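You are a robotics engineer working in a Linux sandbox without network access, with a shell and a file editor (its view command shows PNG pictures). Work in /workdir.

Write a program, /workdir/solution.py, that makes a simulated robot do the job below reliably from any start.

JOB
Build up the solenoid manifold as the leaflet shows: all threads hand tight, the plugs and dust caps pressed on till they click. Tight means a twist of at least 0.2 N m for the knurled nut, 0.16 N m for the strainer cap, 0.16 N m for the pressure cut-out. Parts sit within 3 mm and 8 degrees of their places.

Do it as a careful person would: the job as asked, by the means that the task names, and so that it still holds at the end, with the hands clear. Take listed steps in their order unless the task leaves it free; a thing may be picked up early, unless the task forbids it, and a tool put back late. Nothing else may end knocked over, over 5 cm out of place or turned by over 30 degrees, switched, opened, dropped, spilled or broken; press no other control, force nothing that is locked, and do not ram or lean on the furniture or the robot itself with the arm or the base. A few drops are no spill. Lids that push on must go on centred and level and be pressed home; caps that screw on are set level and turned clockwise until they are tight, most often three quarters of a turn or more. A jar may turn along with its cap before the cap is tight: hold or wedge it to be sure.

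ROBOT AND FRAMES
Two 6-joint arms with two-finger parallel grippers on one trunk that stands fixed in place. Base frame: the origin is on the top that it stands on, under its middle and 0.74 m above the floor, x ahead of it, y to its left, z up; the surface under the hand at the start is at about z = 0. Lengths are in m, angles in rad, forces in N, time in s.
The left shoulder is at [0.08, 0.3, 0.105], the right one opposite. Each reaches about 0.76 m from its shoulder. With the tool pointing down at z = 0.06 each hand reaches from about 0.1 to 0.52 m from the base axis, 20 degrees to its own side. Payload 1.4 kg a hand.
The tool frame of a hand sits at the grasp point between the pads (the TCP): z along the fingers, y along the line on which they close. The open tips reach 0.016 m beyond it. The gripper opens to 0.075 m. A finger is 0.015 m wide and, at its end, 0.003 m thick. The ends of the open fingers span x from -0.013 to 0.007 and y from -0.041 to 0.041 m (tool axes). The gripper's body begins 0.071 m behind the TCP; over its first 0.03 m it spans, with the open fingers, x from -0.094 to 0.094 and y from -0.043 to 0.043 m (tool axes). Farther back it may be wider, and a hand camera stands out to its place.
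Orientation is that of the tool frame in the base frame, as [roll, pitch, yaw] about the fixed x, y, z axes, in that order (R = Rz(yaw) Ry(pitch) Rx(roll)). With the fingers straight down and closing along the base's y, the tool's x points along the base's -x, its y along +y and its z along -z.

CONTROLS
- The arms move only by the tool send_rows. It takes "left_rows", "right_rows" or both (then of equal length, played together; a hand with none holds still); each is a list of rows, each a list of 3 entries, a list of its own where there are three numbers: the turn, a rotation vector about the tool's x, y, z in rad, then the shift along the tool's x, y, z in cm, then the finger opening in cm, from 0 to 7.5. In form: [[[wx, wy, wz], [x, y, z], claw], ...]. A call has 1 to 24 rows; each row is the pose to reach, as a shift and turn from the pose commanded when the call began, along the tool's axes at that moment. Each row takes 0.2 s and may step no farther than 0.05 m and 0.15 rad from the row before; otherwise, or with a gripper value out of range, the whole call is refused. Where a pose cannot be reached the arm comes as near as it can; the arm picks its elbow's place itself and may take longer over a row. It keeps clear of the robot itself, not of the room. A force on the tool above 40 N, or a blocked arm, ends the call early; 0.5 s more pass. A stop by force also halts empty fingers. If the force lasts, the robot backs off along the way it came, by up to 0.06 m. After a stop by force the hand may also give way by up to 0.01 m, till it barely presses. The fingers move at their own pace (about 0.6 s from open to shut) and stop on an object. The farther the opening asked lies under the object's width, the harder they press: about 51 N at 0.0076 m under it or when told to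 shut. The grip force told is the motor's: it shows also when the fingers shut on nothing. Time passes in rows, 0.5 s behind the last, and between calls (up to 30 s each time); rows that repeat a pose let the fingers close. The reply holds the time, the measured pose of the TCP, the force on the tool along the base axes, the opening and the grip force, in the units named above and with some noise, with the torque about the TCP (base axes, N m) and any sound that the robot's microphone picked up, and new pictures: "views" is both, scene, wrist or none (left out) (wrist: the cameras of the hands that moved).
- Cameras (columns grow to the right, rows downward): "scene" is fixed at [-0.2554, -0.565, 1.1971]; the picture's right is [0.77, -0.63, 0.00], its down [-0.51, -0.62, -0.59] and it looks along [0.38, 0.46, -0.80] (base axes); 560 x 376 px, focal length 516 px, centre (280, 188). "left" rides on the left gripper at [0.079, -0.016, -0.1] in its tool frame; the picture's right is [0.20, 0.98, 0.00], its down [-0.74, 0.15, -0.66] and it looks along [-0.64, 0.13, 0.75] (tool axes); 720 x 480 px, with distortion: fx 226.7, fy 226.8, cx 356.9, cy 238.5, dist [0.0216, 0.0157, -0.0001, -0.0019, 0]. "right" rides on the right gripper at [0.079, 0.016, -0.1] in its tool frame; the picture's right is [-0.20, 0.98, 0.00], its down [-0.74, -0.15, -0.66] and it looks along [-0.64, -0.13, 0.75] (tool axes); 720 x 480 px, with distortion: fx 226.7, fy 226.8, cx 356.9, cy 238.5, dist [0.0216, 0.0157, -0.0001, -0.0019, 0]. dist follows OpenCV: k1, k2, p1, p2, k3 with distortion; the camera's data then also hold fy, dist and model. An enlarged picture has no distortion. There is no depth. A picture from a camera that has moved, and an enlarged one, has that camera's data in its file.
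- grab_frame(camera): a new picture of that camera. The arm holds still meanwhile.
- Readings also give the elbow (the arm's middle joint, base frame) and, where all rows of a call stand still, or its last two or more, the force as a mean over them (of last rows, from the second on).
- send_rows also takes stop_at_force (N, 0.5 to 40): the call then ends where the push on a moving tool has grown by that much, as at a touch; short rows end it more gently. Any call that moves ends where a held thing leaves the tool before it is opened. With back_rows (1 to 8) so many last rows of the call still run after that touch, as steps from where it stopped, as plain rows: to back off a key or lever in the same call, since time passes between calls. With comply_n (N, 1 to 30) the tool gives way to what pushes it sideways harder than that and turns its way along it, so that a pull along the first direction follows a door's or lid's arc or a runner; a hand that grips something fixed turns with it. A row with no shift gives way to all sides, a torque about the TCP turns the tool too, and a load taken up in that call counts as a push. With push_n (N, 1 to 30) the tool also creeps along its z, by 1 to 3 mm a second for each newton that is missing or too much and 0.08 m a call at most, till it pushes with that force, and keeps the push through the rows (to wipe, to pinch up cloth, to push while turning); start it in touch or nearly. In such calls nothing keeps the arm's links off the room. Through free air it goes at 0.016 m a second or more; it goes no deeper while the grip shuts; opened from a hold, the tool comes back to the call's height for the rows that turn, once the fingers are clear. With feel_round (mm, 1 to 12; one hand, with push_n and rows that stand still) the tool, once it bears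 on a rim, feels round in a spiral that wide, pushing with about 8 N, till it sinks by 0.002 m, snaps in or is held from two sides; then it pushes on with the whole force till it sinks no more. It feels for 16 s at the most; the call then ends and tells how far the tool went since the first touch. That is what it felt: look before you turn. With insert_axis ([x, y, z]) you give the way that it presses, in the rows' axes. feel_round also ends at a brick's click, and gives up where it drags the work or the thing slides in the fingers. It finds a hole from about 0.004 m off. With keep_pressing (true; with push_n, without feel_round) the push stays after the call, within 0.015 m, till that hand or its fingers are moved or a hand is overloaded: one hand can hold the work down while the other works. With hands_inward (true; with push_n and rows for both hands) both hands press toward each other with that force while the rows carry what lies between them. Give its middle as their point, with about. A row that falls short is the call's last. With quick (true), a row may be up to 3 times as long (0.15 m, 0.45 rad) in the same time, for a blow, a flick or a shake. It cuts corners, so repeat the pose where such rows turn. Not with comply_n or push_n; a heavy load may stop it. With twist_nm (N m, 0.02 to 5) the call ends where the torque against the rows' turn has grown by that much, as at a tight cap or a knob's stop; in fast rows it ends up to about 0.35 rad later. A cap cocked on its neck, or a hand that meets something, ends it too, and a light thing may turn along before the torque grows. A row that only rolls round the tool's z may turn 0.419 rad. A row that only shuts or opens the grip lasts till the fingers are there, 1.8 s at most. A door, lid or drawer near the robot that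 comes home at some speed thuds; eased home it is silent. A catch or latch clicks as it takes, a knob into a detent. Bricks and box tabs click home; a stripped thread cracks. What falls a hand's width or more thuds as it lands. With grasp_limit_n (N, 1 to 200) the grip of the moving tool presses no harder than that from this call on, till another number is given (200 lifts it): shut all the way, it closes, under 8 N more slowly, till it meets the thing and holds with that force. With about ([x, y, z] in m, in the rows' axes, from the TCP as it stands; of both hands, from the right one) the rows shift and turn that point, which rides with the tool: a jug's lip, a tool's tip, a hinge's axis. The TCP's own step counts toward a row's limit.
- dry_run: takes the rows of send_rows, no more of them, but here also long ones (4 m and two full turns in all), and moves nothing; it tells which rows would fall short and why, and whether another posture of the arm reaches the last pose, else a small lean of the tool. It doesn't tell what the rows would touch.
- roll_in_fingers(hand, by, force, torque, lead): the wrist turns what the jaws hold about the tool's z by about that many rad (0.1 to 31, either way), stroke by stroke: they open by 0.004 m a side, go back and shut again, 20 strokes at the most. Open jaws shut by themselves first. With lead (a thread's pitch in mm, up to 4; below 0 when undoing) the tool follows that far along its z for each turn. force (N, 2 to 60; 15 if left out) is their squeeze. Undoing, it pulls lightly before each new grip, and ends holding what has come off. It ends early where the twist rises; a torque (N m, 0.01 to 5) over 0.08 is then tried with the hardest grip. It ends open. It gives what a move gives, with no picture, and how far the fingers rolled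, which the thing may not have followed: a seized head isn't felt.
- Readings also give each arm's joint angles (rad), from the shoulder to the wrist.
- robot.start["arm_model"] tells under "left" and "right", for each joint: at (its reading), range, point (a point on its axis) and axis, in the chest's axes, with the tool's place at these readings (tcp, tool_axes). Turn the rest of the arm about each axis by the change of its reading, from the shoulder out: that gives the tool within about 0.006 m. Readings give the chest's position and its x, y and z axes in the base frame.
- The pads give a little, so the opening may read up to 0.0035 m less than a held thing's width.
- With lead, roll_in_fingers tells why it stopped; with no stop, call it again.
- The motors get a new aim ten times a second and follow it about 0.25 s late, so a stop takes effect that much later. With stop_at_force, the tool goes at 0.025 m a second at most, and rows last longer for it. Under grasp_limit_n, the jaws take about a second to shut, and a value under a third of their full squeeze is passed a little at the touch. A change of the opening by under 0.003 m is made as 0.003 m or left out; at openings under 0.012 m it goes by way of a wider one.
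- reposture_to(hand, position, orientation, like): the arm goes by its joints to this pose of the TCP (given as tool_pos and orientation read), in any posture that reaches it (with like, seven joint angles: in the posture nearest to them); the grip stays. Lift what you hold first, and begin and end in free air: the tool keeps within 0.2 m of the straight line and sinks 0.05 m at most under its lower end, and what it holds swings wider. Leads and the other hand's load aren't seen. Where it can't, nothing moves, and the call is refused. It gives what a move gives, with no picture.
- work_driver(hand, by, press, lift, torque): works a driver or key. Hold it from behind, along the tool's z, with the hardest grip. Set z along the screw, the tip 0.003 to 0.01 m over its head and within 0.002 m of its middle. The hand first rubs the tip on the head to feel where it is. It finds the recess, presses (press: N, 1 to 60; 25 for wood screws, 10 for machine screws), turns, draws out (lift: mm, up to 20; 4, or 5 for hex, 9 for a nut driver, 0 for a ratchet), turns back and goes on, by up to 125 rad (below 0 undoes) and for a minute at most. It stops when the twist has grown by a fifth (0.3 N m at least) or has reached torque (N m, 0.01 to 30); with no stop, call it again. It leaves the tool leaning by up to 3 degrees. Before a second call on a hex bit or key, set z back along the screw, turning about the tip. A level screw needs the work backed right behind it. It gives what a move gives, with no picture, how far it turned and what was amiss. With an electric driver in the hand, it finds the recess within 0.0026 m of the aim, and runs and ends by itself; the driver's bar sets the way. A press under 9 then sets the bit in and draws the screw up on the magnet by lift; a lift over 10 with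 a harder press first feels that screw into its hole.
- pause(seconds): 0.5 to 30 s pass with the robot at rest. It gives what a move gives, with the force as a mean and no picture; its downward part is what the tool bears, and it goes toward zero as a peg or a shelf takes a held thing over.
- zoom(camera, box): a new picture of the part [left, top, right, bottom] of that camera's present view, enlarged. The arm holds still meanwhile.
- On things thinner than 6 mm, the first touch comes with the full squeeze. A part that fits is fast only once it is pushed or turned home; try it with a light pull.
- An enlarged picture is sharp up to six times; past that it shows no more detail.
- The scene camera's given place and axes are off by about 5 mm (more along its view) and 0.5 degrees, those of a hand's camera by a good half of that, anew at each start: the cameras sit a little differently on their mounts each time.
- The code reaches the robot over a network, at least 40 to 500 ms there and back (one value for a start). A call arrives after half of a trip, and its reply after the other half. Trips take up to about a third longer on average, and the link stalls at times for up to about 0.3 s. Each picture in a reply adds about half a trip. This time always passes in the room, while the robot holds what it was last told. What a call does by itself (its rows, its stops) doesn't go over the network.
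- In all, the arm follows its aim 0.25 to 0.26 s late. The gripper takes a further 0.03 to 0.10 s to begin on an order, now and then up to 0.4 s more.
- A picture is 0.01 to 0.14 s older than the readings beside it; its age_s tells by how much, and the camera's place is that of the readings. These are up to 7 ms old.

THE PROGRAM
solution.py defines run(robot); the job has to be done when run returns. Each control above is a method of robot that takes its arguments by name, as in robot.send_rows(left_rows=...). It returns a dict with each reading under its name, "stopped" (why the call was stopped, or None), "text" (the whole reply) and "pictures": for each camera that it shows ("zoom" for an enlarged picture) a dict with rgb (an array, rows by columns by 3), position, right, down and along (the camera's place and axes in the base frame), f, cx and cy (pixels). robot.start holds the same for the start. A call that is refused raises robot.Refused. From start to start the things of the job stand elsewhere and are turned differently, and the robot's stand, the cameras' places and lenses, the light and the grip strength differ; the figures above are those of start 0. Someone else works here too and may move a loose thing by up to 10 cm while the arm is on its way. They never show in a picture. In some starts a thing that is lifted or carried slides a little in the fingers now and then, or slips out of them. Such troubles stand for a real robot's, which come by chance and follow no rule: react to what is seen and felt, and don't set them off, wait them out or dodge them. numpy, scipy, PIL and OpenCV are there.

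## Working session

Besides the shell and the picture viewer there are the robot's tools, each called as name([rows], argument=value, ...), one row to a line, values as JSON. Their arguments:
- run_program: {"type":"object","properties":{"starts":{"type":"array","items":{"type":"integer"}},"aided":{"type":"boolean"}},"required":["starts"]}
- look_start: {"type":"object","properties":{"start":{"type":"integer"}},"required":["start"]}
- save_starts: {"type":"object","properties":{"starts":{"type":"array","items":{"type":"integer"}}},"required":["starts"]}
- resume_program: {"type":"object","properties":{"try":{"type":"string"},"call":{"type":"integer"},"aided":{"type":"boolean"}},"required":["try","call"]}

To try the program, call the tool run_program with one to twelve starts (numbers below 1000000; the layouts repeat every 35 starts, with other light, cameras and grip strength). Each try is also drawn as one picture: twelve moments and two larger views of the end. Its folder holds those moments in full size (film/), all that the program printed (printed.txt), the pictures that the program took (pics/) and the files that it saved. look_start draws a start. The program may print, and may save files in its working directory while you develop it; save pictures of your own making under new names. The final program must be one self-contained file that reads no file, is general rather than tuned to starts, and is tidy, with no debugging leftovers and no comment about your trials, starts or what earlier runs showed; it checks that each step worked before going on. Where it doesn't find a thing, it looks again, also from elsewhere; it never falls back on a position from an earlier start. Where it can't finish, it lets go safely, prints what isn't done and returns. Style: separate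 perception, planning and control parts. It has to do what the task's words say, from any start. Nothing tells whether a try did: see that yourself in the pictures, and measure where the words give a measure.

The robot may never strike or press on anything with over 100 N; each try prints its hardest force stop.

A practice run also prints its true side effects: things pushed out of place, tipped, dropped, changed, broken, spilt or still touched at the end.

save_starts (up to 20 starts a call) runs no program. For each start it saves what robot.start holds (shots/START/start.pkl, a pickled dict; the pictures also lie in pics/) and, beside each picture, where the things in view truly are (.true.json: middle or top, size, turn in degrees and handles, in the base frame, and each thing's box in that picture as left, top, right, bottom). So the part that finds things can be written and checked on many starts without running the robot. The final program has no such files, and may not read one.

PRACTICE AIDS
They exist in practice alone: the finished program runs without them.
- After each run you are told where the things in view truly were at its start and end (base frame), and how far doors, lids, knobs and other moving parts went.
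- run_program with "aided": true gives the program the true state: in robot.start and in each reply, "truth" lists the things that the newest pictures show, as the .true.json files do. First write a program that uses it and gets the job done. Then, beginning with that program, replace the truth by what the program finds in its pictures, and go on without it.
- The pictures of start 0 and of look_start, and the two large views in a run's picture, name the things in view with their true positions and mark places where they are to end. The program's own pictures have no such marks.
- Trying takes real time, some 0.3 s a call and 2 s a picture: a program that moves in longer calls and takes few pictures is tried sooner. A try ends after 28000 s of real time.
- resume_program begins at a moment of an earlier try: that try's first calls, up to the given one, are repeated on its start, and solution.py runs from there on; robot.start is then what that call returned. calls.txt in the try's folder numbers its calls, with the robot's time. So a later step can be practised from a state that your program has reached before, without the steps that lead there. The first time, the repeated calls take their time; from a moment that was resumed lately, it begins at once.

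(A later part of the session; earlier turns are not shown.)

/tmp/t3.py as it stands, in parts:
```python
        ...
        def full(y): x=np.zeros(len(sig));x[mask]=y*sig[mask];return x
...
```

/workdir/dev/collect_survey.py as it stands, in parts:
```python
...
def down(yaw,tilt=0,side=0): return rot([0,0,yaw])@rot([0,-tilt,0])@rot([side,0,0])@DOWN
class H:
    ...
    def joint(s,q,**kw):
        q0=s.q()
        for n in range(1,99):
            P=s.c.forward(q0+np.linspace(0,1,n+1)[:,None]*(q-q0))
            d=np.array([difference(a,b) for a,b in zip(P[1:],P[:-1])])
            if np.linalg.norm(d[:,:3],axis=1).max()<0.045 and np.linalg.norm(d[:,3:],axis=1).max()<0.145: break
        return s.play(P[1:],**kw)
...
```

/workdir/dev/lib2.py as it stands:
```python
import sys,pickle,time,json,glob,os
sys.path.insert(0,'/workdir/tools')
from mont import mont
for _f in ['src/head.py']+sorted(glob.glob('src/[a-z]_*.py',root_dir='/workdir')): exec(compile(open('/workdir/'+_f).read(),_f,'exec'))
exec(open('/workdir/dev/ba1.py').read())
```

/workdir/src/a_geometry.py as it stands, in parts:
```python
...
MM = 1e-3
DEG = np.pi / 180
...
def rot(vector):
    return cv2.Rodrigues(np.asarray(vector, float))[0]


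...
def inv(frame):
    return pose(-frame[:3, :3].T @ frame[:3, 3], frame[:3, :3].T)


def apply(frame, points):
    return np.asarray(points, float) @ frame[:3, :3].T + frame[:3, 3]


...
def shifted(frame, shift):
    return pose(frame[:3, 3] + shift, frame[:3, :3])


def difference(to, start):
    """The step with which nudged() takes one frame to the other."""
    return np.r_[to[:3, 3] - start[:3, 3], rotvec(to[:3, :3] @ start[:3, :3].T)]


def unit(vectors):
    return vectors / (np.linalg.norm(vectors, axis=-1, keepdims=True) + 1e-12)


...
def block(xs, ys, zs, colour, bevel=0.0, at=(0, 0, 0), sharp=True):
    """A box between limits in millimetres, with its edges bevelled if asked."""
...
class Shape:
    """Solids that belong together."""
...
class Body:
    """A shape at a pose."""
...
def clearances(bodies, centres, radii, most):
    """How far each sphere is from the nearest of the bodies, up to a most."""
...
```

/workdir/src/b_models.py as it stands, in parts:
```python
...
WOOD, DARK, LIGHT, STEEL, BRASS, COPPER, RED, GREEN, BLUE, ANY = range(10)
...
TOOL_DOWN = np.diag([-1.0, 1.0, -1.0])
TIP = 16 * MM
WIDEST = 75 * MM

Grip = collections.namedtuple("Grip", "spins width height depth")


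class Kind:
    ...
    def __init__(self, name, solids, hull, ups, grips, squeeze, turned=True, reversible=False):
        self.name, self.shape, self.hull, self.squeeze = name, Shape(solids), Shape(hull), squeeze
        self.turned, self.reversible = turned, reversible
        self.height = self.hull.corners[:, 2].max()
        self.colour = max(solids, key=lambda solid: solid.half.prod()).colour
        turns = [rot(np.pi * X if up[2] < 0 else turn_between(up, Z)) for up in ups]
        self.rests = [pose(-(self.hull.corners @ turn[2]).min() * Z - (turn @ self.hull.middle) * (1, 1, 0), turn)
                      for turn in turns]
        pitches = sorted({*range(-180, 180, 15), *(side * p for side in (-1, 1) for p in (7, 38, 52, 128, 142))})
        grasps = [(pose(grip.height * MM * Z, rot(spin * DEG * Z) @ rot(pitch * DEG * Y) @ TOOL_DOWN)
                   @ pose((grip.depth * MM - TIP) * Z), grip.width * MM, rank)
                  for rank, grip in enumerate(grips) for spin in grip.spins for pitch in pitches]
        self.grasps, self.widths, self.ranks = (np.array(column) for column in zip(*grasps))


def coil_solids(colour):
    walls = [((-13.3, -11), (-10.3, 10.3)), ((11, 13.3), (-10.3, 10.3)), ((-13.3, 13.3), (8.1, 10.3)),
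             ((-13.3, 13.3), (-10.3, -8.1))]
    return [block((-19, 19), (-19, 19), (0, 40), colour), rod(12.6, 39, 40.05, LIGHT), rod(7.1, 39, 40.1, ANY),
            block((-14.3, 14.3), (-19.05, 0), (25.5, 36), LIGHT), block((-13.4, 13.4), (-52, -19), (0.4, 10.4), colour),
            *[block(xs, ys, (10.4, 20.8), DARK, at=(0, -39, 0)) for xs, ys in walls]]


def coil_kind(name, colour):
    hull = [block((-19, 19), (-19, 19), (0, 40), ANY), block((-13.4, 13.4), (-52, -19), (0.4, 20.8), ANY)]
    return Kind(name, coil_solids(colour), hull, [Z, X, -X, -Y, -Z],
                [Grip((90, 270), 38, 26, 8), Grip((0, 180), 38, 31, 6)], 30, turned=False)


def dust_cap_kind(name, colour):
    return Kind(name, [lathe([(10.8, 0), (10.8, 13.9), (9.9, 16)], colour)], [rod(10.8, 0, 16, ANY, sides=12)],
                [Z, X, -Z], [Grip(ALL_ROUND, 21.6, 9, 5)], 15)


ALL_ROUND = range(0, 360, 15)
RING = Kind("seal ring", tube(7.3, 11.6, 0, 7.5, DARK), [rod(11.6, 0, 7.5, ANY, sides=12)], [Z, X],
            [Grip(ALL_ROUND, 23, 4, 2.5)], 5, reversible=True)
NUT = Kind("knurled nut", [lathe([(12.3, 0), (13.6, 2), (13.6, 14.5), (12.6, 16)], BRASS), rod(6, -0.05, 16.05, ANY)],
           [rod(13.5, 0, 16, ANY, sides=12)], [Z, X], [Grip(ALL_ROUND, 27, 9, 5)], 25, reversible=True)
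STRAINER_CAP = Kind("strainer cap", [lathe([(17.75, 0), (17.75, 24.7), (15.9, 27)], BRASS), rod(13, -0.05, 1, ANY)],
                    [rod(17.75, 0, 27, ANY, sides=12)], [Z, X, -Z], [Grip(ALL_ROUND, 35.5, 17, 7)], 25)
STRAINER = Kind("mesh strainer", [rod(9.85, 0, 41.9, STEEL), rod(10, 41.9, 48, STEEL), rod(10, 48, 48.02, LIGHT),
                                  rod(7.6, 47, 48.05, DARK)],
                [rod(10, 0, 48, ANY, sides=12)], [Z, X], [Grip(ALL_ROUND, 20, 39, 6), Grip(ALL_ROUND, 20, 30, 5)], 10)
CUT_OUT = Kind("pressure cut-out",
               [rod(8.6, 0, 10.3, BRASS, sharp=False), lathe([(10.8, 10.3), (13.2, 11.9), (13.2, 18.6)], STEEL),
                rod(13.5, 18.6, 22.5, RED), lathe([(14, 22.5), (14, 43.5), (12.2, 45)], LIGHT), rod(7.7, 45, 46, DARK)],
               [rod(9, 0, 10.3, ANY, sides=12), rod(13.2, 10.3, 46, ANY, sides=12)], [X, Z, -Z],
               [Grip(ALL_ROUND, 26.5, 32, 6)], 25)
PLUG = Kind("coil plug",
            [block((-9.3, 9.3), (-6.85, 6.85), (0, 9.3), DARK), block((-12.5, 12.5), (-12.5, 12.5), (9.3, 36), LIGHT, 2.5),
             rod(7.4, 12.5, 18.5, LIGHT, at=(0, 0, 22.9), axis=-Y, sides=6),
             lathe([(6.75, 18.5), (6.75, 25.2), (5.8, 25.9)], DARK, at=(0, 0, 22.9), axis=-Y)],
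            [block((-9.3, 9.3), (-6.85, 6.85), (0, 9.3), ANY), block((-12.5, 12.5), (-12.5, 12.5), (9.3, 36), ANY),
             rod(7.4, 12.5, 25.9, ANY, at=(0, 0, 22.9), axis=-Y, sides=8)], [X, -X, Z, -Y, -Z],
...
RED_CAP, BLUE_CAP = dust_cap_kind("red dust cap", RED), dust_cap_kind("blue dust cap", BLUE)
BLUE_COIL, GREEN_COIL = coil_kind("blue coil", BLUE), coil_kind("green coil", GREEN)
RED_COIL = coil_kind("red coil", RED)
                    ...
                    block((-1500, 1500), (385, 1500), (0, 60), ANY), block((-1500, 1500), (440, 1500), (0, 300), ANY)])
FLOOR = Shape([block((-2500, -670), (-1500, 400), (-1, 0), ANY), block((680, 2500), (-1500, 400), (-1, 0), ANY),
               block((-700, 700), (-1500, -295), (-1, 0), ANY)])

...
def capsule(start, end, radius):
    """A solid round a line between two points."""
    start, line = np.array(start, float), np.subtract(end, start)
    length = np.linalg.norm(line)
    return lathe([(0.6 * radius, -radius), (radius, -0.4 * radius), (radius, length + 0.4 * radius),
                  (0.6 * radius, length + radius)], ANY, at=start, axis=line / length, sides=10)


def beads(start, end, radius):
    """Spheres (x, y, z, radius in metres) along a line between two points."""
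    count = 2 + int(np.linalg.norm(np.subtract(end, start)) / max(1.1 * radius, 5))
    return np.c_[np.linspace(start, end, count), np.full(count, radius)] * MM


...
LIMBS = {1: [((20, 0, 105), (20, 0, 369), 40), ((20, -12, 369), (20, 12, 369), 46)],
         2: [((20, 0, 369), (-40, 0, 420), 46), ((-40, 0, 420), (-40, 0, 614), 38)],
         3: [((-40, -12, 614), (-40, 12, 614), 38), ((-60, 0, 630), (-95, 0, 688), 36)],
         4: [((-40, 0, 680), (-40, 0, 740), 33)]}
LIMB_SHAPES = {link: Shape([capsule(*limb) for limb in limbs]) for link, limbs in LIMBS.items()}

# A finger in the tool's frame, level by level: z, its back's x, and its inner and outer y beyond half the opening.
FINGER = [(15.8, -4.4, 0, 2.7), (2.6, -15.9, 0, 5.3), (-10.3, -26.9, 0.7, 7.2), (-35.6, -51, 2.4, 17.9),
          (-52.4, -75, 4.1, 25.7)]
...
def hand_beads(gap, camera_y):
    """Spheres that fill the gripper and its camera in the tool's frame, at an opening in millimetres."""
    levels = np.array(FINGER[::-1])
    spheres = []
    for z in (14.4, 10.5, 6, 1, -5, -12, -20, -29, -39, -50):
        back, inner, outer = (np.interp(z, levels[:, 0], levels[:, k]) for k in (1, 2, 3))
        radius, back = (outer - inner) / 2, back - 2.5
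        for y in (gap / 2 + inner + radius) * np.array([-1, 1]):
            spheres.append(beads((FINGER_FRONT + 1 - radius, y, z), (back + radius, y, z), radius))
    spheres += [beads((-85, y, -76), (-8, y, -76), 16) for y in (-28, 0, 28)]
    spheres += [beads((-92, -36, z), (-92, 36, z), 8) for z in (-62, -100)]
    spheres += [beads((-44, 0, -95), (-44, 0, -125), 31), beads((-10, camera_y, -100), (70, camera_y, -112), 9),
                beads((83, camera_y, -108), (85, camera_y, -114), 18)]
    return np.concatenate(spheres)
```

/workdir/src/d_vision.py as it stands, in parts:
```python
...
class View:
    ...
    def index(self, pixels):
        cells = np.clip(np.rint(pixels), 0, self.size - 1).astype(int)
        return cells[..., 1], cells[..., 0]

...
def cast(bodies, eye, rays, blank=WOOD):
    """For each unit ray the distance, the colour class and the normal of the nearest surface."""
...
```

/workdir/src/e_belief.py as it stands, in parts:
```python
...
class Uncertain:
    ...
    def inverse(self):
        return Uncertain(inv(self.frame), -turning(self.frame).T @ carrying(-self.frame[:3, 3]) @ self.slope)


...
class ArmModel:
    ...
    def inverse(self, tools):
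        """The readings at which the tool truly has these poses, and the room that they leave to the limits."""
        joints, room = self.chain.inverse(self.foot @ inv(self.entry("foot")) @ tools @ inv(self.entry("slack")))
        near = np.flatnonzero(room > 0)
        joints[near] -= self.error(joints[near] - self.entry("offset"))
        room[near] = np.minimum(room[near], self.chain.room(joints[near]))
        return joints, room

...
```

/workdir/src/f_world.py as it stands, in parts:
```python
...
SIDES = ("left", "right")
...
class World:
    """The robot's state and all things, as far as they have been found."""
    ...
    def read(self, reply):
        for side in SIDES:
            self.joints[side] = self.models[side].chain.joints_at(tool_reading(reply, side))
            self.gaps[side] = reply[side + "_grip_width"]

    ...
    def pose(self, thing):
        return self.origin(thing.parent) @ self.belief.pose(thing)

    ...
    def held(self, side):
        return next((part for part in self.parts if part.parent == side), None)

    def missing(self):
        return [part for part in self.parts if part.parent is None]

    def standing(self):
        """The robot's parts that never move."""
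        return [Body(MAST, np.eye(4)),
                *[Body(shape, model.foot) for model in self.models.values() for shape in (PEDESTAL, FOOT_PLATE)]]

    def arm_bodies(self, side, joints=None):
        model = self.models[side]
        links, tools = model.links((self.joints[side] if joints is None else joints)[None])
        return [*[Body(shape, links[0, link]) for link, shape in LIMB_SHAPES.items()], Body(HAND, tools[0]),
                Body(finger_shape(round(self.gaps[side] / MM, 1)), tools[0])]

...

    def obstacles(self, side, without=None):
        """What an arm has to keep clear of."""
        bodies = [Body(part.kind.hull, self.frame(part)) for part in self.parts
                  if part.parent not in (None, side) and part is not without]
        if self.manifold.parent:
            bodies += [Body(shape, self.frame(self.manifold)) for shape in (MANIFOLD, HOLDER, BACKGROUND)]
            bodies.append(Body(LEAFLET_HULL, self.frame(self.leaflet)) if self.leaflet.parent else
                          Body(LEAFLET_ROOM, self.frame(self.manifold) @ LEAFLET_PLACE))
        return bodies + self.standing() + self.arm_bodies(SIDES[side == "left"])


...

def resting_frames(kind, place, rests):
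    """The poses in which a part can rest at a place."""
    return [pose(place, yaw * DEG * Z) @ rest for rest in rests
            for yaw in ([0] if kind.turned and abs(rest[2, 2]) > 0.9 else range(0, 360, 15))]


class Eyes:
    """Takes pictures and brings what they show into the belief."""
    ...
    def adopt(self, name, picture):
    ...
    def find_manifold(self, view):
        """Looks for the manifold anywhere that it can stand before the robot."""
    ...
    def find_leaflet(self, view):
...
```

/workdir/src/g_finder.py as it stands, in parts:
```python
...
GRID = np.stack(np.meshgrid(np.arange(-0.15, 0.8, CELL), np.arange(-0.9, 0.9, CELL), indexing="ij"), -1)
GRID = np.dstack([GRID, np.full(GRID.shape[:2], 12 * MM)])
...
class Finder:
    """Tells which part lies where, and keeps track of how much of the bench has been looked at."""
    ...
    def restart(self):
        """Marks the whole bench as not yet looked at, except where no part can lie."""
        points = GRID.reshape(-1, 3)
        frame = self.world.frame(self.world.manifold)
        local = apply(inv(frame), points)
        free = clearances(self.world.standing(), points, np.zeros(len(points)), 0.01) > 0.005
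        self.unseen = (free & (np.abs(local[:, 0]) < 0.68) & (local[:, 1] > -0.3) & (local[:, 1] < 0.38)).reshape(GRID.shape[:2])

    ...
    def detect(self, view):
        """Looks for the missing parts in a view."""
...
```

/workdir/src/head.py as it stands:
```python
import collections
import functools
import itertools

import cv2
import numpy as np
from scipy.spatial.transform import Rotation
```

View /tmp/m1.png

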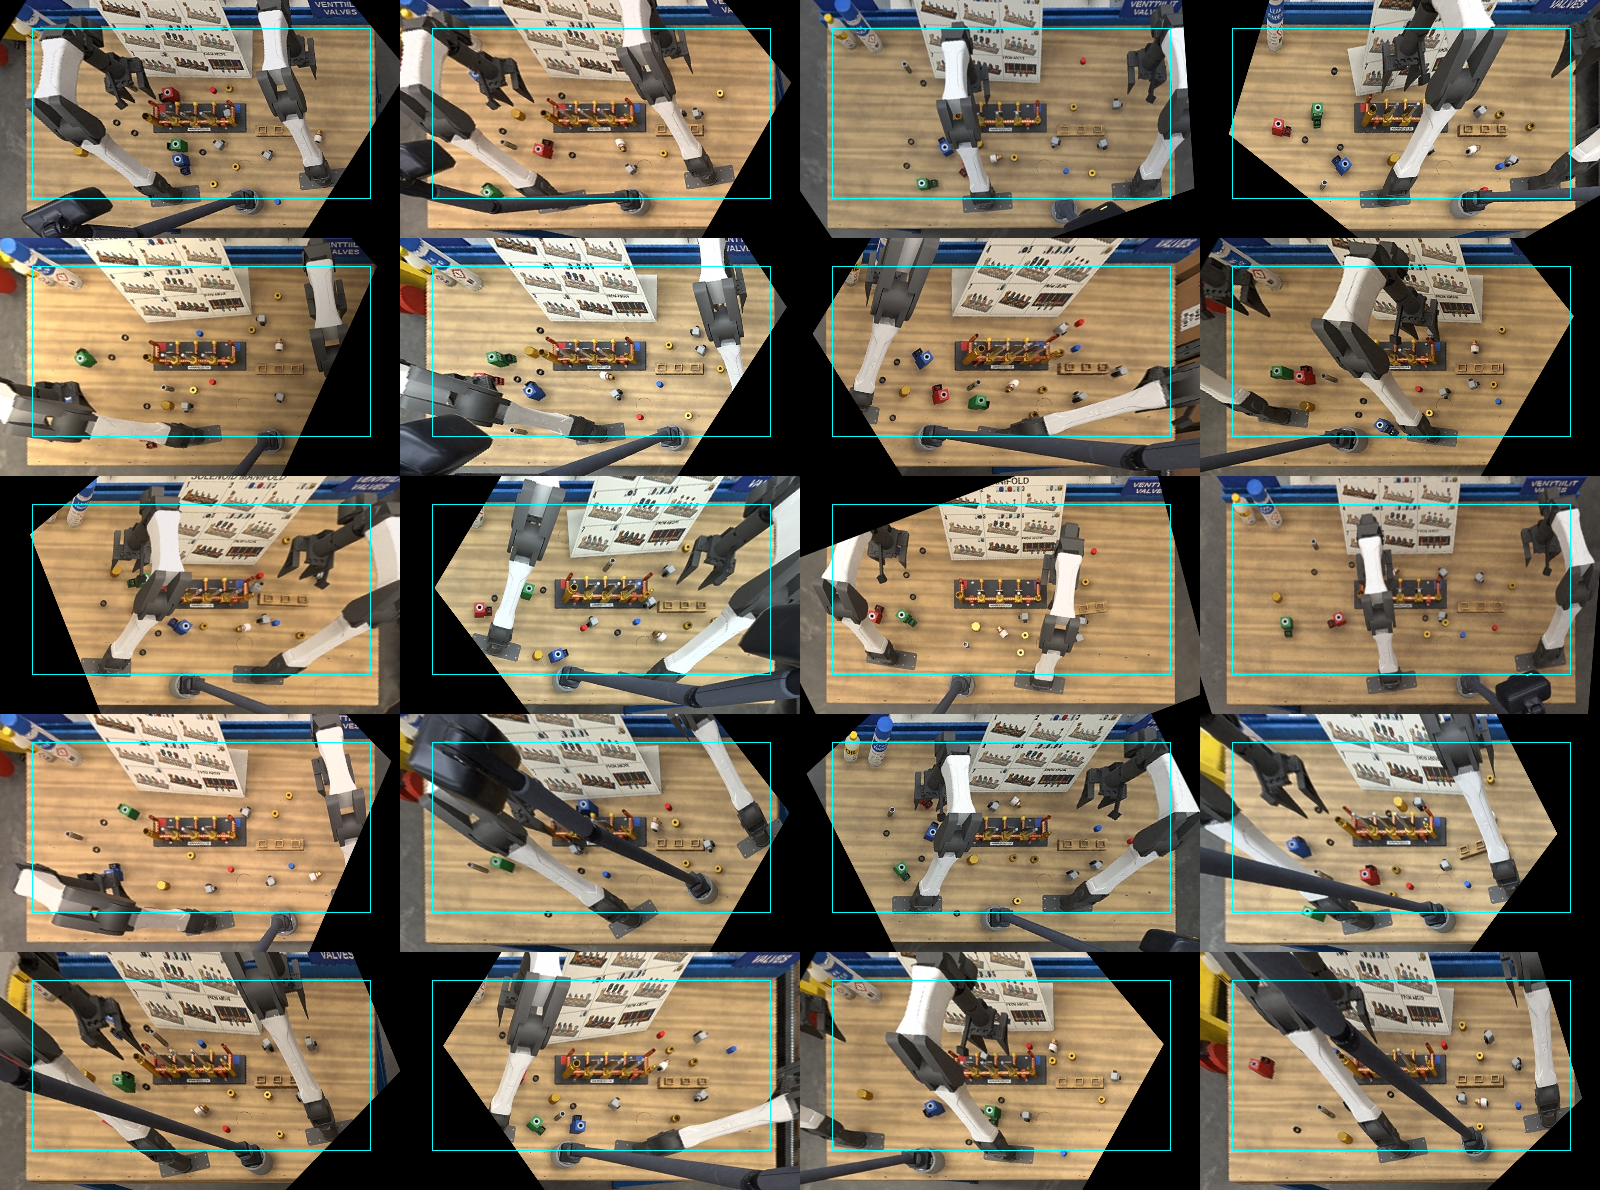

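```bash
cd /workdir; df -h /workdir | tail -1; python3 - <<'E'
s=open('/workdir/src/b_models.py').read()
s=s.replace('''FLOOR = Shape([block((-2500, -670), (-1500, 400), (-1, 0), ANY), block((680, 2500), (-1500, 400), (-1, 0), ANY),
               block((-700, 700), (-1500, -295), (-1, 0), ANY)])''','''FLOOR = Shape([block((-2500, -680), (-1500, 400), (-1, 0), ANY), block((680, 2500), (-1500, 400), (-1, 0), ANY),
               block((-700, 700), (-1500, -395), (-1, 0), ANY)])''')
s=s.replace("[Grip((90, 270), 38, 26, 8), Grip((0, 180), 38, 31, 6)]","[Grip((90, 270), 38, 19, 7), Grip((0, 180), 38, 31, 6)]")
a=s.index('        pitches = sorted(');b=s.index('def coil_solids')
s=s[:a]+'''        pitches = sorted({*range(-180, 180, 15), *(side * p for side in (-1, 1) for p in (7, 38, 52, 128, 142))})
        self.grasps = [Grasp(pose(grip.height * MM * Z, rot(spin * DEG * Z) @ rot(pitch * DEG * Y) @ TOOL_DOWN)
                             @ pose((grip.depth * MM - TIP) * Z), grip.width * MM, 0.3 * rank)
                       for rank, grip in enumerate(grips) for spin in grip.spins for pitch in pitches]
        # The turns about its axis that leave the part as it is.
        self.spins = np.array([pose(turn=spin * DEG * Z) for spin in range(0, 360, 15 if turned else 360)])


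'''+s[b:]
s=s.replace('''Grip = collections.namedtuple("Grip", "spins width height depth")
''','''Grip = collections.namedtuple("Grip", "width height depth spins", defaults=[(0,)])
Grasp = collections.namedtuple("Grasp", "frame width cost")
''')
import re
s=s.replace("ALL_ROUND = range(0, 360, 15)\n","").replace("Grip(ALL_ROUND, ","Grip(")
s=re.sub(r"Grip\((\(\d+, \d+\)), ([\d.]+, [\d.]+, [\d.]+)\)",r"Grip(\2, \1)",s)
s=s.replace('''LIMB_SHAPES = {link: Shape([capsule(*limb) for limb in limbs]) for link, limbs in LIMBS.items()}
''','''LIMB_SHAPES = {link: Shape([capsule(*limb) for limb in limbs]) for link, limbs in LIMBS.items()}
LIMB_BEADS = {link: np.concatenate([beads(*limb) for limb in limbs]) for link, limbs in LIMBS.items()}
LIMB_BEADS[1] = LIMB_BEADS[1][LIMB_BEADS[1][:, 2] > 0.2]
''')
s=s.replace("    return np.concatenate(spheres)\n","""    spheres = np.concatenate(spheres)
    spheres[:, 3] += 0.012 * np.linalg.norm(spheres[:, :3] - TIP * Z, axis=1) * (spheres[:, 2] < 0)
    return spheres
""")
open('/workdir/src/b_models.py','w').write(s)
s=open('/workdir/src/g_finder.py').read()
s=s.replace("(free & (np.abs(local[:, 0]) < 0.68) & (local[:, 1] > -0.3) & (local[:, 1] < 0.38)).reshape(GRID.shape[:2])","(free & (np.abs(local[:, :2] - (0, -0.03)) < (0.65, 0.35)).all(1)).reshape(GRID.shape[:2])")
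open('/workdir/src/g_finder.py','w').write(s)
E
grep -n "Grip(" src/b_models.py
cat > src/h_planning.py <<'E'
# =====================================================================================================================
# Planning: free paths, places to look from, and the grasps and stopovers that bring a part to its seat
# =====================================================================================================================

FOLDED = np.array([0, -0.1, 1.6, 1.3, np.pi / 2, 0])
PARKED = FOLDED + [-1.0, 0, 0, 0, 0, 0]
SWEEP = np.array([0.45, 0.45, 0.4, 0.28, 0.22, 0.14])  # The most that any part of the hand moves per radian of a joint.
HOVER = 45 * MM


class Space:
    """The room in which one arm moves, with its hand at an opening and perhaps a part in it."""

    def __init__(self, world, side, gap, without=None):
        self.model, self.obstacles = world.models[side], world.obstacles(side, without)
        self.gap, self.load = gap, np.zeros((0, 4))
        if held := world.held(side):
            corners = apply(world.belief.values[held], held.kind.hull.corners)
            self.load = np.c_[corners, np.full(len(corners), 1 * MM)]
        spread = world.belief.spread(self.model.tool(world.joints[side]))
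        self.margin = 0.02 + min(0.03, 2 * np.sqrt(np.trace(spread[:3, :3])))

    def distances(self, joints, gap, loaded, most):
        """For rows of joint readings, how near the arm comes to the bench and how near to anything else."""
        links, tools = self.model.links(joints)
        hand = np.r_[hand_beads(round(gap / MM), self.model.camera_y), self.load[:len(self.load) * loaded]]
        groups = [(tools, hand), *[(links[:, link], spheres) for link, spheres in LIMB_BEADS.items()]]
        centres = np.concatenate([spheres[:, :3] @ frames[:, :3, :3].transpose(0, 2, 1) + frames[:, None, :3, 3]
                                  for frames, spheres in groups], axis=1)
        radii = np.concatenate([spheres[:, 3] for _, spheres in groups])
        apart = clearances(self.obstacles, centres.reshape(-1, 3), np.tile(radii, len(joints)), most)
        start, end, radius = (np.array(value) * MM for value in LIMBS[1][0])
        local = (centres[:, :len(hand)] - links[:, 1, None, :3, 3]) @ links[:, 1, :3, :3]
        own = np.linalg.norm(local - np.clip(local, start, end), axis=2) - radius - hand[:, 3]
        return (centres[..., 2] - radii).min(1), np.minimum(apart.reshape(len(joints), -1).min(1), own.min(1))

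    def clearance(self, joints):
        return np.minimum(*self.distances(np.atleast_2d(joints), self.gap, True, self.margin + 0.02))

    @staticmethod
    def along(path, pace):
        """Postures along a path of joint waypoints, at most a pace (m) apart, and how far along each lies."""
        lengths = np.r_[0, np.cumsum(np.linalg.norm(np.diff(path, axis=0) * SWEEP, axis=1))]
        marks = np.linspace(0, lengths[-1], 2 + int(lengths[-1] / pace))
        return np.array([np.interp(marks, lengths, column) for column in np.transpose(path)]).T, marks

    def passable(self, path, ends):
        """Whether a path keeps a clearance that grows with the distance from its two ends."""
        for pace in (0.06, 0.008):
            joints, marks = self.along(path, pace)
            needed = np.minimum(ends[0] + 0.12 * marks, ends[1] + 0.12 * (marks[-1] - marks)) - 2 * MM
            if (self.clearance(joints) < np.minimum(needed, self.margin)).any():
                return False
        return True

    def exits(self, joints):
        """Ways out of a posture into the open: straight up, toward the folded posture, or both."""
        tool = self.model.links(joints[None])[1][0]
        lifted, room = self.model.inverse(np.array([shifted(tool, height * Z) for height in (0.025, 0.05, 0.08)]))
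        for way in ([joints, *lifted[:count]] for count in range(4) if (room[:count] > 0.01).all()):
            folded = np.r_[way[-1][0], FOLDED[1:5], way[-1][5]]
            yield way
            yield from ([*way, way[-1] + share * (folded - way[-1])] for share in (0.25, 0.5, 1))

    def route(self, start, goal):
        """A free path of joint waypoints, or None."""
        ends = self.clearance(np.array([start, goal]))
        paths = [np.array([*out, *back[::-1]]) for out in self.exits(start) for back in list(self.exits(goal))]
        paths.sort(key=lambda path: self.along(path, 1)[1][-1] + 0.01 * len(path))
        random, limits = np.random.default_rng(0), self.model.chain.limits
        for attempt in range(300):
            path = paths[attempt % len(paths)].copy()
            if attempt >= min(len(paths), 120):
                path = paths[random.integers(len(paths))].copy()
                path[1:-1] += random.normal(size=path[1:-1].shape) * random.uniform(0.02, 0.25)
                path[1:-1] = np.clip(path[1:-1], limits[:, 0] + 0.05, limits[:, 1] - 0.05)
            if self.passable(path, ends):
                return path
        return None


def looking_poses(point, distances, pitches=(-30, -15, 0, 15, 30, 45)):
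    """Tool poses that have a point a little beyond the finger tips, where the hand's camera sees it."""
    return np.array([pose(point, rot(yaw * DEG * Z) @ rot(pitch * DEG * Y) @ TOOL_DOWN) @ pose(-distance * Z)
                     for yaw in range(0, 360, 15) for pitch in pitches for distance in distances])


def viewpoints(world, side, point, distances, near, without=None):
    """Postures from which a hand's camera has a free and steep view of a point, the nearest to a posture first."""
    space, model = Space(world, side, world.gaps[side]), world.models[side]
    tools = looking_poses(point, distances)
    joints, room = model.inverse(tools)
    eyes = (tools @ model.mount)[:, :3, 3]
    steepness = unit(eyes - point)[:, 2]
    costs = np.linalg.norm((joints - near) * SWEEP, axis=1) + 0.3 * np.maximum(0.8 - steepness, 0)
    bodies = [*world.bodies(without), *world.arm_bodies(SIDES[side == "left"])]
    for k in np.argsort(costs):
        if room[k] > 0.04 and steepness[k] > 0.55 and space.clearance(joints[k])[0] > space.margin - 0.01:
            if cast(bodies, eyes[k], unit(point - eyes[k])[None])[0][0] > np.linalg.norm(point - eyes[k]) - 0.015:
                yield joints[k]


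Station = collections.namedtuple("Station", "frame lift cost seated")
Hold = collections.namedtuple("Hold", "side tool width opening station cost")


class Router:
    """Finds the cheapest chain of pick-ups and set-downs, by either arm, that ends with a part at a station."""

    MOVE = 2.5

    def __init__(self, world, part, refused=()):
        self.world, self.part, self.kind, self.refused = world, part, part.kind, refused
        self.spaces = [Space(world, side, WIDEST, without=part) for side in SIDES]
        for side, space in zip(SIDES, self.spaces):
            space.obstacles = [body for body in world.obstacles(side, part, parked=True)]
        self.grasps = list(part.kind.grasps)
        if part.parent in SIDES:
            self.grasps.append(Grasp(inv(world.belief.values[part]), world.gaps[part.parent], 0))
        self.frames = np.array([grasp.frame for grasp in self.grasps])
        self.stations, self.costs, self.holds = [], np.zeros((0, 2, len(self.grasps))), {}

    def hopeful_costs(self, station, arm, grasps):
        """By grasps and spins: the tool poses at a station, and their costs if nothing is in the way."""
        tools = station.frame @ self.kind.spins @ self.frames[grasps, None]
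        costs, model = np.full(tools.shape[:2], np.inf), self.spaces[arm].model
        level = (np.abs(tools[..., 2, 1]) < 0.3) & (tools[..., 2, 2] < -0.5)
        if level.any():
            tilt = np.arccos(-tools[level][:, 2, 2].clip(-1, 1))
            joints, room = model.inverse(tools[level])
            room = np.minimum(room, model.inverse(pose(station.lift * Z) @ tools[level])[1])
            costs[level] = np.where(room > 0.015, 0.02 / np.abs(room), np.inf) + 0.1 * np.abs(joints[:, 5]) + \
                (tilt / ((20 if station.seated else 60) * DEG)) ** 2 + 30 * tools[level][:, 2, 1] ** 2
        return tools, costs + np.array([self.grasps[k].cost for k in grasps])[:, None]

    def add(self, stations):
        every = np.arange(len(self.grasps))
        self.stations += stations
        self.costs = np.r_[self.costs, [[self.hopeful_costs(station, arm, every)[1].min(1) for arm in range(2)]
                                        for station in stations]]

    def check(self, index, arm, grasp):
        """The best hold with a grasp at a station, now with regard to what is in the way."""
        station, space, width = self.stations[index], self.spaces[arm], self.grasps[grasp].width
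        tools, costs = (values[0] for values in self.hopeful_costs(station, arm, [grasp]))
        best = Hold(SIDES[arm], None, width, WIDEST, station, np.inf)
        for spin in np.argsort(costs):
            if costs[spin] >= best.cost:
                break
            tool = tools[spin]
            if any(side == best.side and np.linalg.norm(difference(tool, other) * [1, 1, 1, 0.05, 0.05, 0.05]) < 0.015
                   for side, other in self.refused):
                continue
            joints = space.model.inverse(np.array([shifted(tool, height * Z)
                                                   for height in np.linspace(0, station.lift, 5)]))[0]
            for play in (4 * MM,) if station.seated else (9 * MM, 5 * MM, 3 * MM):
                opening = min(width + 2 * play, WIDEST)
                above, apart = (values.min() for values in space.distances(joints, opening, False, 0.012))
                fingers = hand_beads(round(opening / MM), space.model.camera_y)
                own = clearances([Body(self.kind.hull, station.frame)], apply(tool, fingers[:, :3]), fingers[:, 3], 0.01)
                if above < 0.5 * MM or own.min() < 0:
                    break
                cost = costs[spin] + 3 * (1 - min(apart, play + 2 * MM, 10 * MM) / (10 * MM)) ** 2 + 0.6 * MM / above
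                if apart > 0.5 * MM and cost < best.cost:
                    best = best._replace(tool=tool, opening=opening, cost=cost)
                if apart > play:
                    break
        return best

    def cheapest(self, goals):
        """The cheapest chain by the present costs, as (station, arm, grasp) for each pick-up and set-down."""
        arrive = np.full(len(self.stations), np.inf)
        carry = np.full(self.costs.shape[1:], np.inf)
        extra = np.array([station.cost for station in self.stations])
        if self.part.parent in SIDES:
            carry[SIDES.index(self.part.parent), -1] = 0
        else:
            arrive[0] = 0
        layers, best = [], (np.inf, [])
        for _ in range(5):
            taken = None
            if np.isfinite(arrive).any():
                totals = arrive[:, None, None] + self.costs + self.MOVE
                carry, taken = totals.min(0), totals.argmin(0)
            totals = (carry + self.costs).reshape(len(arrive), -1)
            arrive = totals.min(1) + extra
            layers.append((taken, totals.argmin(1)))
            station = goals[arrive[goals].argmin()]
            if arrive[station] < best[0]:
                best = (arrive[station], [])
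                for taken, brought in layers[::-1]:
                    hold = divmod(brought[station], len(self.grasps))
                    best[1].insert(0, (station, *hold))
                    if taken is not None:
                        station = taken[hold]
                        best[1].insert(0, (station, *hold))
            arrive[[0, *goals]] = np.inf
            if np.isinf(arrive).all():
                break
        return best

    def solve(self, goals):
        """Checks only what lies on the cheapest chain, until that chain holds."""
        while True:
            cost, chain = self.cheapest(goals)
            unchecked = [link for link in chain if link not in self.holds]
            if not unchecked:
                return cost, [self.holds[link] for link in chain]
            for link in unchecked:
                self.holds[link] = self.check(*link)
                self.costs[link] = self.holds[link].cost
                if np.isinf(self.costs[link]):
                    break

    def stopovers(self, toward):
        """Stations on the free bench."""
        world, here = self.world, self.world.frame(self.part)[:3, 3]
        spots = GRID[::7, ::7].reshape(-1, 3)
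        reach = np.min([np.linalg.norm(spots[:, :2] - model.chain.base, axis=1) for model in world.models.values()], axis=0)
        spots = spots[(reach > 0.16) & (reach < 0.42) & (spots[:, 0] > 0.07) & (np.abs(spots[:, 1]) < 0.55)]
        free = clearances(self.spaces[0].obstacles, spots, np.zeros(len(spots)), 0.12) - self.kind.hull.radius
        costs = 0.012 / np.maximum(free, 1e-4) + np.linalg.norm(spots - here, axis=1) + np.linalg.norm(spots - toward, axis=1)
        chosen = []
        for k in np.argsort(costs):
            apart = 0.045 if abs(spots[k, 1]) < 0.08 else 0.08
            if free[k] > 0.015 and all(np.linalg.norm(spots[k] - spots[other]) > apart for other in chosen):
                chosen.append(k)
        chosen = sorted(chosen, key=lambda k: costs[k] - 0.5 * (abs(spots[k, 1]) < 0.08))[:14]
        return [Station(frame, HOVER, costs[k], False) for k in chosen
                for frame in resting_frames(self.kind, spots[k] * (1, 1, 0), self.kind.rests, 30)]

    def plan(self, goal=None):
        """The holds that bring the part to a goal, or to any free place on the bench; empty if there are none."""
        here = self.world.frame(self.part)
        self.add([Station(here, HOVER, 0, False), *([goal] if goal else [])])
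        if goal:
            cost, holds = self.solve([1])
            if cost < 2 * self.MOVE + 1:
                return holds
        self.add(self.stopovers((goal.frame if goal else here)[:3, 3]))
        return self.solve([1] if goal else list(range(1, len(self.stations))))[1]
E
python3 - <<'E'
s=open('/workdir/src/f_world.py').read()
s=s.replace('def obstacles(self, side, without=None):\n        """What an arm has to keep clear of."""','def obstacles(self, side, without=None, parked=False):\n        """What an arm has to keep clear of, with the other arm where it is or where it parks."""')
s=s.replace('self.arm_bodies(SIDES[side == "left"])\n','self.arm_bodies(SIDES[side == "left"], PARKED if parked else None)\n')
s=s.replace('def resting_frames(kind, place, rests):','def resting_frames(kind, place, rests, pace=15):').replace('range(0, 360, 15))]','range(0, 360, pace))]')
open('/workdir/src/f_world.py','w').write(s)
E
cat > /tmp/a.py <<'E'
exec(open('/workdir/dev/lib2.py').read())
Eyes.remark=lambda *a:None
class R: pass
SEAT={STRAINER:((-148,0,38),55),RED_CAP:((-148,62,52),25),BLUE_CAP:((148,62,52),25),STRAINER_CAP:((-148,0,73),25),CUT_OUT:((148,0,63),22),RING:((0,0,48),68),BLUE_COIL:((-72,0,56),60),GREEN_COIL:((0,0,56),60),RED_COIL:((72,0,56),60),NUT:((0,0,96),20),PLUG:((0,-39,66),22)}
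for s in map(int,sys.argv[1:]):
    r=R();r.start,L=pickle.load(open('runs/008_start%d/log.pkl'%s,'rb'));t=time.time()
    w=World(r.start);e=Eyes(r,w);v=e.adopt('scene',r.start['pictures']['scene']);F=Finder(e)
    ok=e.find_manifold(v);ok2=ok and e.find_leaflet(v);F.restart()
    for l in L:
        if l['name'][0] not in 'AB': continue
        w.read(l['read']);v=e.adopt('scene',l['pic']);F.detect(v)
    print(s,'%.1f'%(time.time()-t),[p.kind.name for p in w.missing()])
    for p in w.parts:
        if not p.parent: continue
        t=time.time();at,lift=SEAT[p.kind];ro=Router(w,p);H=ro.plan(Station(w.frame(w.manifold)@pose(np.array(at)*MM),lift*MM,0,True))
        print('%-16s'%p.kind.name,w.frame(p)[:2,3].round(2),'%.1fs'%(time.time()-t),len(ro.holds),' | '.join('%s(%.2f %.2f) t%d o%d c%.1f'%(h.side[0],*h.tool[:2,3],np.arccos(-h.tool[2,2].clip(-1,1))/DEG*np.sign(h.tool[2,0]),(h.opening-h.width)*500,h.cost) for h in H))
        if H:
            h=H[0];t=time.time();sp=Space(w,h.side,h.opening);q=w.models[h.side].inverse(shifted(h.tool,HOVER*Z)[None])[0][0];P=sp.route(PARKED,q);print('      route',None if P is None else len(P),'%.2f'%(time.time()-t))
E
python3 /tmp/a.py 0 9
```

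```text
/dev/vda        252G  2.1G   80G   3% /
60:                [Grip(38, 19, 7, (90, 270)), Grip(38, 31, 6, (0, 180))], 30, turned=False)
65:                [Z, X, -Z], [Grip(21.6, 9, 5)], 15)
69:            [Grip(23, 4, 2.5)], 5, reversible=True)
71:           [rod(13.5, 0, 16, ANY, sides=12)], [Z, X], [Grip(27, 9, 5)], 25, reversible=True)
73:                    [rod(17.75, 0, 27, ANY, sides=12)], [Z, X, -Z], [Grip(35.5, 17, 7)], 25)
76:                [rod(10, 0, 48, ANY, sides=12)], [Z, X], [Grip(20, 39, 6), Grip(20, 30, 5)], 10)
81:               [Grip(26.5, 32, 6)], 25)
88:            [Grip(25, 25, 6, (90, 270)), Grip(38.4, 22.9, 6, (0, 180))], 30, turned=False)
0 10.4 ['coil plug']
mesh strainer    [0.44 0.78] 8.4s 927 
red dust cap     [0.46 0.09] 0.6s 8 l(0.46 0.09) t0 o9 c0.4 | l(0.41 0.30) t0 o4 c0.6
      route None 3.33
blue dust cap    [-0.01 -0.11] 1.1s 18 l(-0.01 -0.11) t-6 o9 c0.3 | l(0.38 0.01) t-7 o4 c0.7
      route None 4.52
strainer cap     [0.28 0.63] 0.4s 8 l(0.28 0.63) t0 o9 c0.2 | l(0.35 0.31) t0 o4 c0.6
      route None 1.24
pressure cut-out [ 0.25 -0.31] 4.6s 524 r(0.22 -0.31) t0 o9 c0.2 | r(0.32 -0.35) t0 o9 c0.1 | r(0.32 -0.35) t-44 o9 c0.8 | r(0.25 -0.36) t45 o9 c0.8 | r(0.25 -0.35) t-7 o9 c0.1 | r(0.32 0.01) t-7 o4 c0.8
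      route None 0.95
seal ring        [0.13 0.61] 8.6s 728 l(0.12 0.61) t37 o9 c0.7 | l(0.32 0.16) t-51 o4 c8.9
      route None 1.28
seal ring        [0.65 0.46] 8.4s 635 l(0.64 0.46) t-37 o9 c0.8 | l(0.24 0.17) t-37 o9 c0.6 | r(0.24 0.17) t-44 o9 c0.9 | r(0.32 0.16) t45 o4 c7.4
      route None 1.78
seal ring        [0.33 0.42] 0.5s 8 l(0.33 0.42) t0 o9 c0.4 | l(0.33 0.16) t0 o4 c2.0
      route None 1.79
blue coil        [0.2  0.24] 0.0s 6 l(0.20 0.24) t0 o9 c0.1 | l(0.34 0.23) t0 o4 c0.7
      route None 2.33
green coil       [0.26 0.24] 0.1s 10 l(0.26 0.24) t0 o2 c1.0 | l(0.33 0.16) t0 o4 c0.7
      route None 2.77
red coil         [0.46 0.25] 0.1s 8 l(0.46 0.25) t-6 o2 c1.1 | l(0.32 0.09) t-7 o4 c0.8
      route None 2.75
knurled nut      [0.46 0.02] 0.3s 8 l(0.46 0.02) t0 o9 c0.7 | l(0.33 0.16) t0 o4 c0.7
      route None 3.71
knurled nut      [0.15 0.03] 0.4s 8 l(0.15 0.03) t0 o9 c0.2 | l(0.33 0.16) t0 o4 c0.7
      route None 3.78
knurled nut      [0.09 0.13] 0.4s 8 l(0.09 0.13) t0 o9 c0.2 | l(0.33 0.16) t0 o4 c0.7
      route None 3.41
coil plug        [0.26 0.1 ] 6.8s 628 l(0.24 0.09) t0 o9 c0.6 | l(0.21 0.39) t0 o9 c0.5 | l(0.21 0.39) t37 o9 c1.1 | l(0.20 0.13) t-51 o9 c1.3 | l(0.20 0.12) t0 o9 c0.2 | l(0.30 0.16) t0 o4 c0.6
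      route None 3.55
coil plug        [ 0.19 -0.08] 7.8s 830 r(0.18 -0.10) t0 o9 c0.4 | r(0.39 -0.15) t0 o9 c0.6 | r(0.39 -0.16) t37 o9 c1.1 | r(0.19 0.14) t-51 o9 c1.2 | l(0.19 0.15) t0 o9 c0.1 | l(0.30 0.16) t0 o4 c0.6
      route None 2.31
9 7.8 ['green coil']
mesh strainer    [ 0.47 -0.04] 7.3s 310 
red dust cap     [ 0.22 -0.02] 0.8s 8 l(0.22 -0.02) t-7 o9 c0.3 | l(0.36 0.10) t-7 o4 c0.7
      route None 3.24
blue dust cap    [ 0.3  -0.21] 0.7s 8 r(0.30 -0.21) t-7 o9 c0.2 | r(0.44 -0.19) t-7 o4 c0.7
      route None 2.62
strainer cap     [0.07 0.13] 0.4s 8 l(0.07 0.13) t0 o9 c0.1 | l(0.31 0.09) t0 o4 c0.6
      route None 2.56
pressure cut-out [ 0.27 -0.29] 1.0s 23 r(0.26 -0.32) t37 o9 c0.7 | r(0.26 -0.31) t-51 o9 c0.9 | r(0.27 -0.31) t0 o9 c0.1 | r(0.38 -0.20) t0 o4 c0.7
      route None 1.22
seal ring        [ 0.74 -0.47] 0.5s 0 
seal ring        [0.33 0.18] 6.5s 122 l(0.33 0.18) t0 o9 c0.5 | l(0.19 0.09) t0 o9 c0.4 | r(0.19 0.09) t-7 o9 c0.7 | r(0.34 -0.06) t-7 o4 c2.0
      route None 2.02
seal ring        [ 0.24 -0.15] 0.6s 12 r(0.24 -0.16) t-7 o9 c0.7 | r(0.34 -0.06) t-7 o4 c2.0
      route None 2.70
blue coil        [0.08 0.06] 0.1s 10 l(0.08 0.06) t6 o2 c0.9 | l(0.32 0.01) t7 o4 c0.9
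      route None 2.81
red coil         [0.17 0.4 ] 2.0s 38 l(0.17 0.40) t0 o9 c0.3 | l(0.19 0.10) t0 o9 c0.1 | r(0.19 0.10) t-7 o9 c0.2 | r(0.36 -0.13) t-7 o4 c0.7
      route None 1.17
knurled nut      [ 0.33 -0.41] 0.3s 8 r(0.33 -0.41) t-6 o9 c0.2 | r(0.34 -0.06) t-7 o4 c0.7
      route None 1.37
knurled nut      [ 0.63 -0.33] 1.0s 10 r(0.62 -0.33) t-30 o3 c2.9 | r(0.34 -0.06) t-29 o4 c2.8
      route None 1.99
knurled nut      [ 0.38 -0.51] 0.3s 8 r(0.38 -0.51) t-7 o9 c0.2 | r(0.34 -0.06) t-7 o4 c0.7
      route None 1.34
coil plug        [ 0.5  -0.27] 4.3s 346 r(0.52 -0.28) t-14 o9 c0.6 | r(0.19 0.09) t-15 o9 c0.5 | l(0.20 0.09) t37 o9 c1.1 | l(0.14 -0.09) t-51 o9 c1.2 | r(0.14 -0.10) t0 o9 c0.2 | r(0.31 -0.07) t0 o4 c0.7
      route None 2.33
coil plug        [ 0.23 -0.03] 8.0s 888 r(0.25 -0.04) t-14 o9 c0.7 | r(0.19 0.09) t-15 o9 c0.5 | l(0.20 0.09) t37 o9 c1.1 | l(0.14 -0.09) t-51 o9 c1.2 | r(0.14 -0.10) t0 o9 c0.2 | r(0.31 -0.07) t0 o4 c0.7
      route None 3.34
coil plug        [ 0.37 -0.26] 1.8s 7 
```

```bash
cd /workdir; python3 - <<'E'
s=open('/workdir/src/f_world.py').read()
s=s.replace('''    def standing(self):
        """The robot's parts that never move."""
        return [Body(MAST, np.eye(4)),
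                *[Body(shape, model.foot) for model in self.models.values() for shape in (PEDESTAL, FOOT_PLATE)]]
''','''    def standing(self, without=None):
        """The robot's parts that never move, without one side's pedestal if asked."""
        return [Body(MAST, np.eye(4)), *[Body(FOOT_PLATE, model.foot) for model in self.models.values()],
                *[Body(PEDESTAL, model.foot) for side, model in self.models.items() if side != without]]
''')
s=s.replace("return bodies + self.standing() + self.arm_bodies","return bodies + self.standing(side) + self.arm_bodies")
open('/workdir/src/f_world.py','w').write(s)
s=open('/workdir/src/h_planning.py').read()
s=s.replace('''        start, end, radius = (np.array(value) * MM for value in LIMBS[1][0])
        local = (centres[:, :len(hand)] - links[:, 1, None, :3, 3]) @ links[:, 1, :3, :3]
        own = np.linalg.norm(local - np.clip(local, start, end), axis=2) - radius - hand[:, 3]
        return (centres[..., 2] - radii).min(1), np.minimum(apart.reshape(len(joints), -1).min(1), own.min(1))
''','''        apart = apart.reshape(len(joints), -1).min(1)
        for link, (start, end, radius) in ((0, ((0, 0, 0), (0, 0, 100), 48)), (1, LIMBS[1][0])):
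            local = (centres[:, :len(hand)] - links[:, link, None, :3, 3]) @ links[:, link, :3, :3] / MM
            own = (np.linalg.norm(local - np.clip(local, start, end), axis=2) - radius) * MM - hand[:, 3]
            apart = np.minimum(apart, own.min(1))
        return (centres[..., 2] - radii).min(1), apart
''')
s=s.replace('''        level = (np.abs(tools[..., 2, 1]) < 0.3) & (tools[..., 2, 2] < -0.5)
        if level.any():
''','''        level = (np.abs(tools[..., 2, 1]) < 0.3) & (tools[..., 2, 2] < -0.45)
        hand = hand_beads(40, model.camera_y)
        level[level] = (tools[level][:, 2, :3] @ hand[:, :3].T - hand[:, 3]).min(1) + tools[level][:, 2, 3] > 0.5 * MM
        if level.any():
''')
s=s.replace("self.costs[link] = self.holds[link].cost\n","self.costs[link] = max(self.holds[link].cost - self.CONTENT, self.costs[link] - 0.2)\n")
s=s.replace("    MOVE = 2.5\n","    MOVE = 2.5  # The cost of moving the part once.\n    CONTENT = 0.5  # How much worse than hoped a hold may be before others are looked into.\n")
s=s.replace('''        self.spaces = [Space(world, side, WIDEST, without=part) for side in SIDES]
        for side, space in zip(SIDES, self.spaces):
            space.obstacles = [body for body in world.obstacles(side, part, parked=True)]
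''','''        self.spaces = [Space(world, side, WIDEST, without=part, parked=True) for side in SIDES]
''')
s=s.replace("def __init__(self, world, side, gap, without=None):","def __init__(self, world, side, gap, without=None, parked=False):").replace("world.obstacles(side, without)","world.obstacles(side, without, parked)")
s=s.replace("space, model = Space(world, side, world.gaps[side]), world.models[side]","space, model = Space(world, side, world.gaps[side], parked=True), world.models[side]").replace('world.arm_bodies(SIDES[side == "left"])]','world.arm_bodies(SIDES[side == "left"], PARKED)]')
open('/workdir/src/h_planning.py','w').write(s)
E
python3 /tmp/a.py 0 | cut -c1-230 | head -40
```

```text
0 10.5 ['coil plug']
mesh strainer    [0.44 0.78] 2.4s 83 
red dust cap     [0.46 0.09] 0.2s 2 l(0.46 0.09) t-6 o9 c0.4 | l(0.41 0.30) t-7 o4 c0.7
      route 3 0.14
blue dust cap    [-0.01 -0.11] 0.2s 2 l(-0.01 -0.11) t-6 o9 c0.3 | l(0.38 0.01) t-7 o4 c0.7
      route 6 2.04
strainer cap     [0.28 0.63] 0.1s 2 l(0.28 0.63) t0 o9 c0.2 | l(0.35 0.31) t0 o4 c0.6
      route 2 0.04
pressure cut-out [ 0.25 -0.31] 0.7s 14 r(0.22 -0.31) t0 o9 c0.2 | r(0.39 -0.27) t0 o9 c0.1 | r(0.38 -0.27) t-44 o4 c1.1 | r(0.25 -0.36) t45 o9 c0.8 | r(0.25 -0.35) t-7 o9 c0.1 | r(0.32 0.01) t-7 o4 c0.8
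      route 2 0.04
seal ring        [0.13 0.61] 0.7s 8 l(0.12 0.61) t37 o9 c0.7 | l(0.32 0.16) t-51 o4 c8.9
      route 2 0.04
seal ring        [0.65 0.46] 0.8s 23 l(0.64 0.46) t-37 o9 c0.8 | l(0.24 0.17) t-37 o9 c0.6 | r(0.24 0.17) t-44 o9 c0.9 | r(0.32 0.16) t45 o4 c7.4
      route 2 0.05
seal ring        [0.33 0.42] 0.4s 6 l(0.33 0.42) t0 o9 c0.4 | l(0.33 0.16) t0 o4 c2.0
      route 2 0.04
blue coil        [0.2  0.24] 0.0s 2 l(0.20 0.24) t0 o9 c0.1 | l(0.34 0.23) t0 o4 c0.7
      route 2 0.06
green coil       [0.26 0.24] 0.0s 4 l(0.26 0.24) t0 o2 c1.0 | l(0.33 0.16) t0 o4 c0.7
      route 4 0.17
red coil         [0.46 0.25] 0.1s 4 l(0.46 0.25) t-6 o2 c1.1 | l(0.32 0.09) t-7 o4 c0.8
      route 3 0.10
knurled nut      [0.46 0.02] 0.1s 2 l(0.46 0.02) t0 o9 c0.7 | l(0.33 0.16) t0 o4 c0.7
      route 3 0.15
knurled nut      [0.15 0.03] 0.1s 2 l(0.15 0.03) t0 o9 c0.2 | l(0.33 0.16) t0 o4 c0.7
      route 3 0.60
knurled nut      [0.09 0.13] 0.1s 2 l(0.09 0.13) t0 o9 c0.2 | l(0.33 0.16) t0 o4 c0.7
      route 4 0.26
coil plug        [0.26 0.1 ] 2.1s 32 l(0.24 0.09) t0 o9 c0.6 | l(0.22 0.07) t0 o9 c0.6 | l(0.22 0.07) t37 o9 c1.5 | l(0.20 0.13) t-51 o9 c1.3 | l(0.20 0.12) t0 o9 c0.2 | l(0.30 0.16) t0 o4 c0.6
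      route 5 0.54
coil plug        [ 0.19 -0.08] 2.2s 42 r(0.18 -0.10) t0 o9 c0.4 | r(0.18 -0.04) t0 o9 c0.5 | l(0.17 -0.04) t37 o9 c1.2 | l(0.18 -0.04) t-51 o9 c1.2 | l(0.18 -0.04) t0 o9 c0.2 | l(0.30 0.16) t0 o4 c0.6
      route 3 0.09
```

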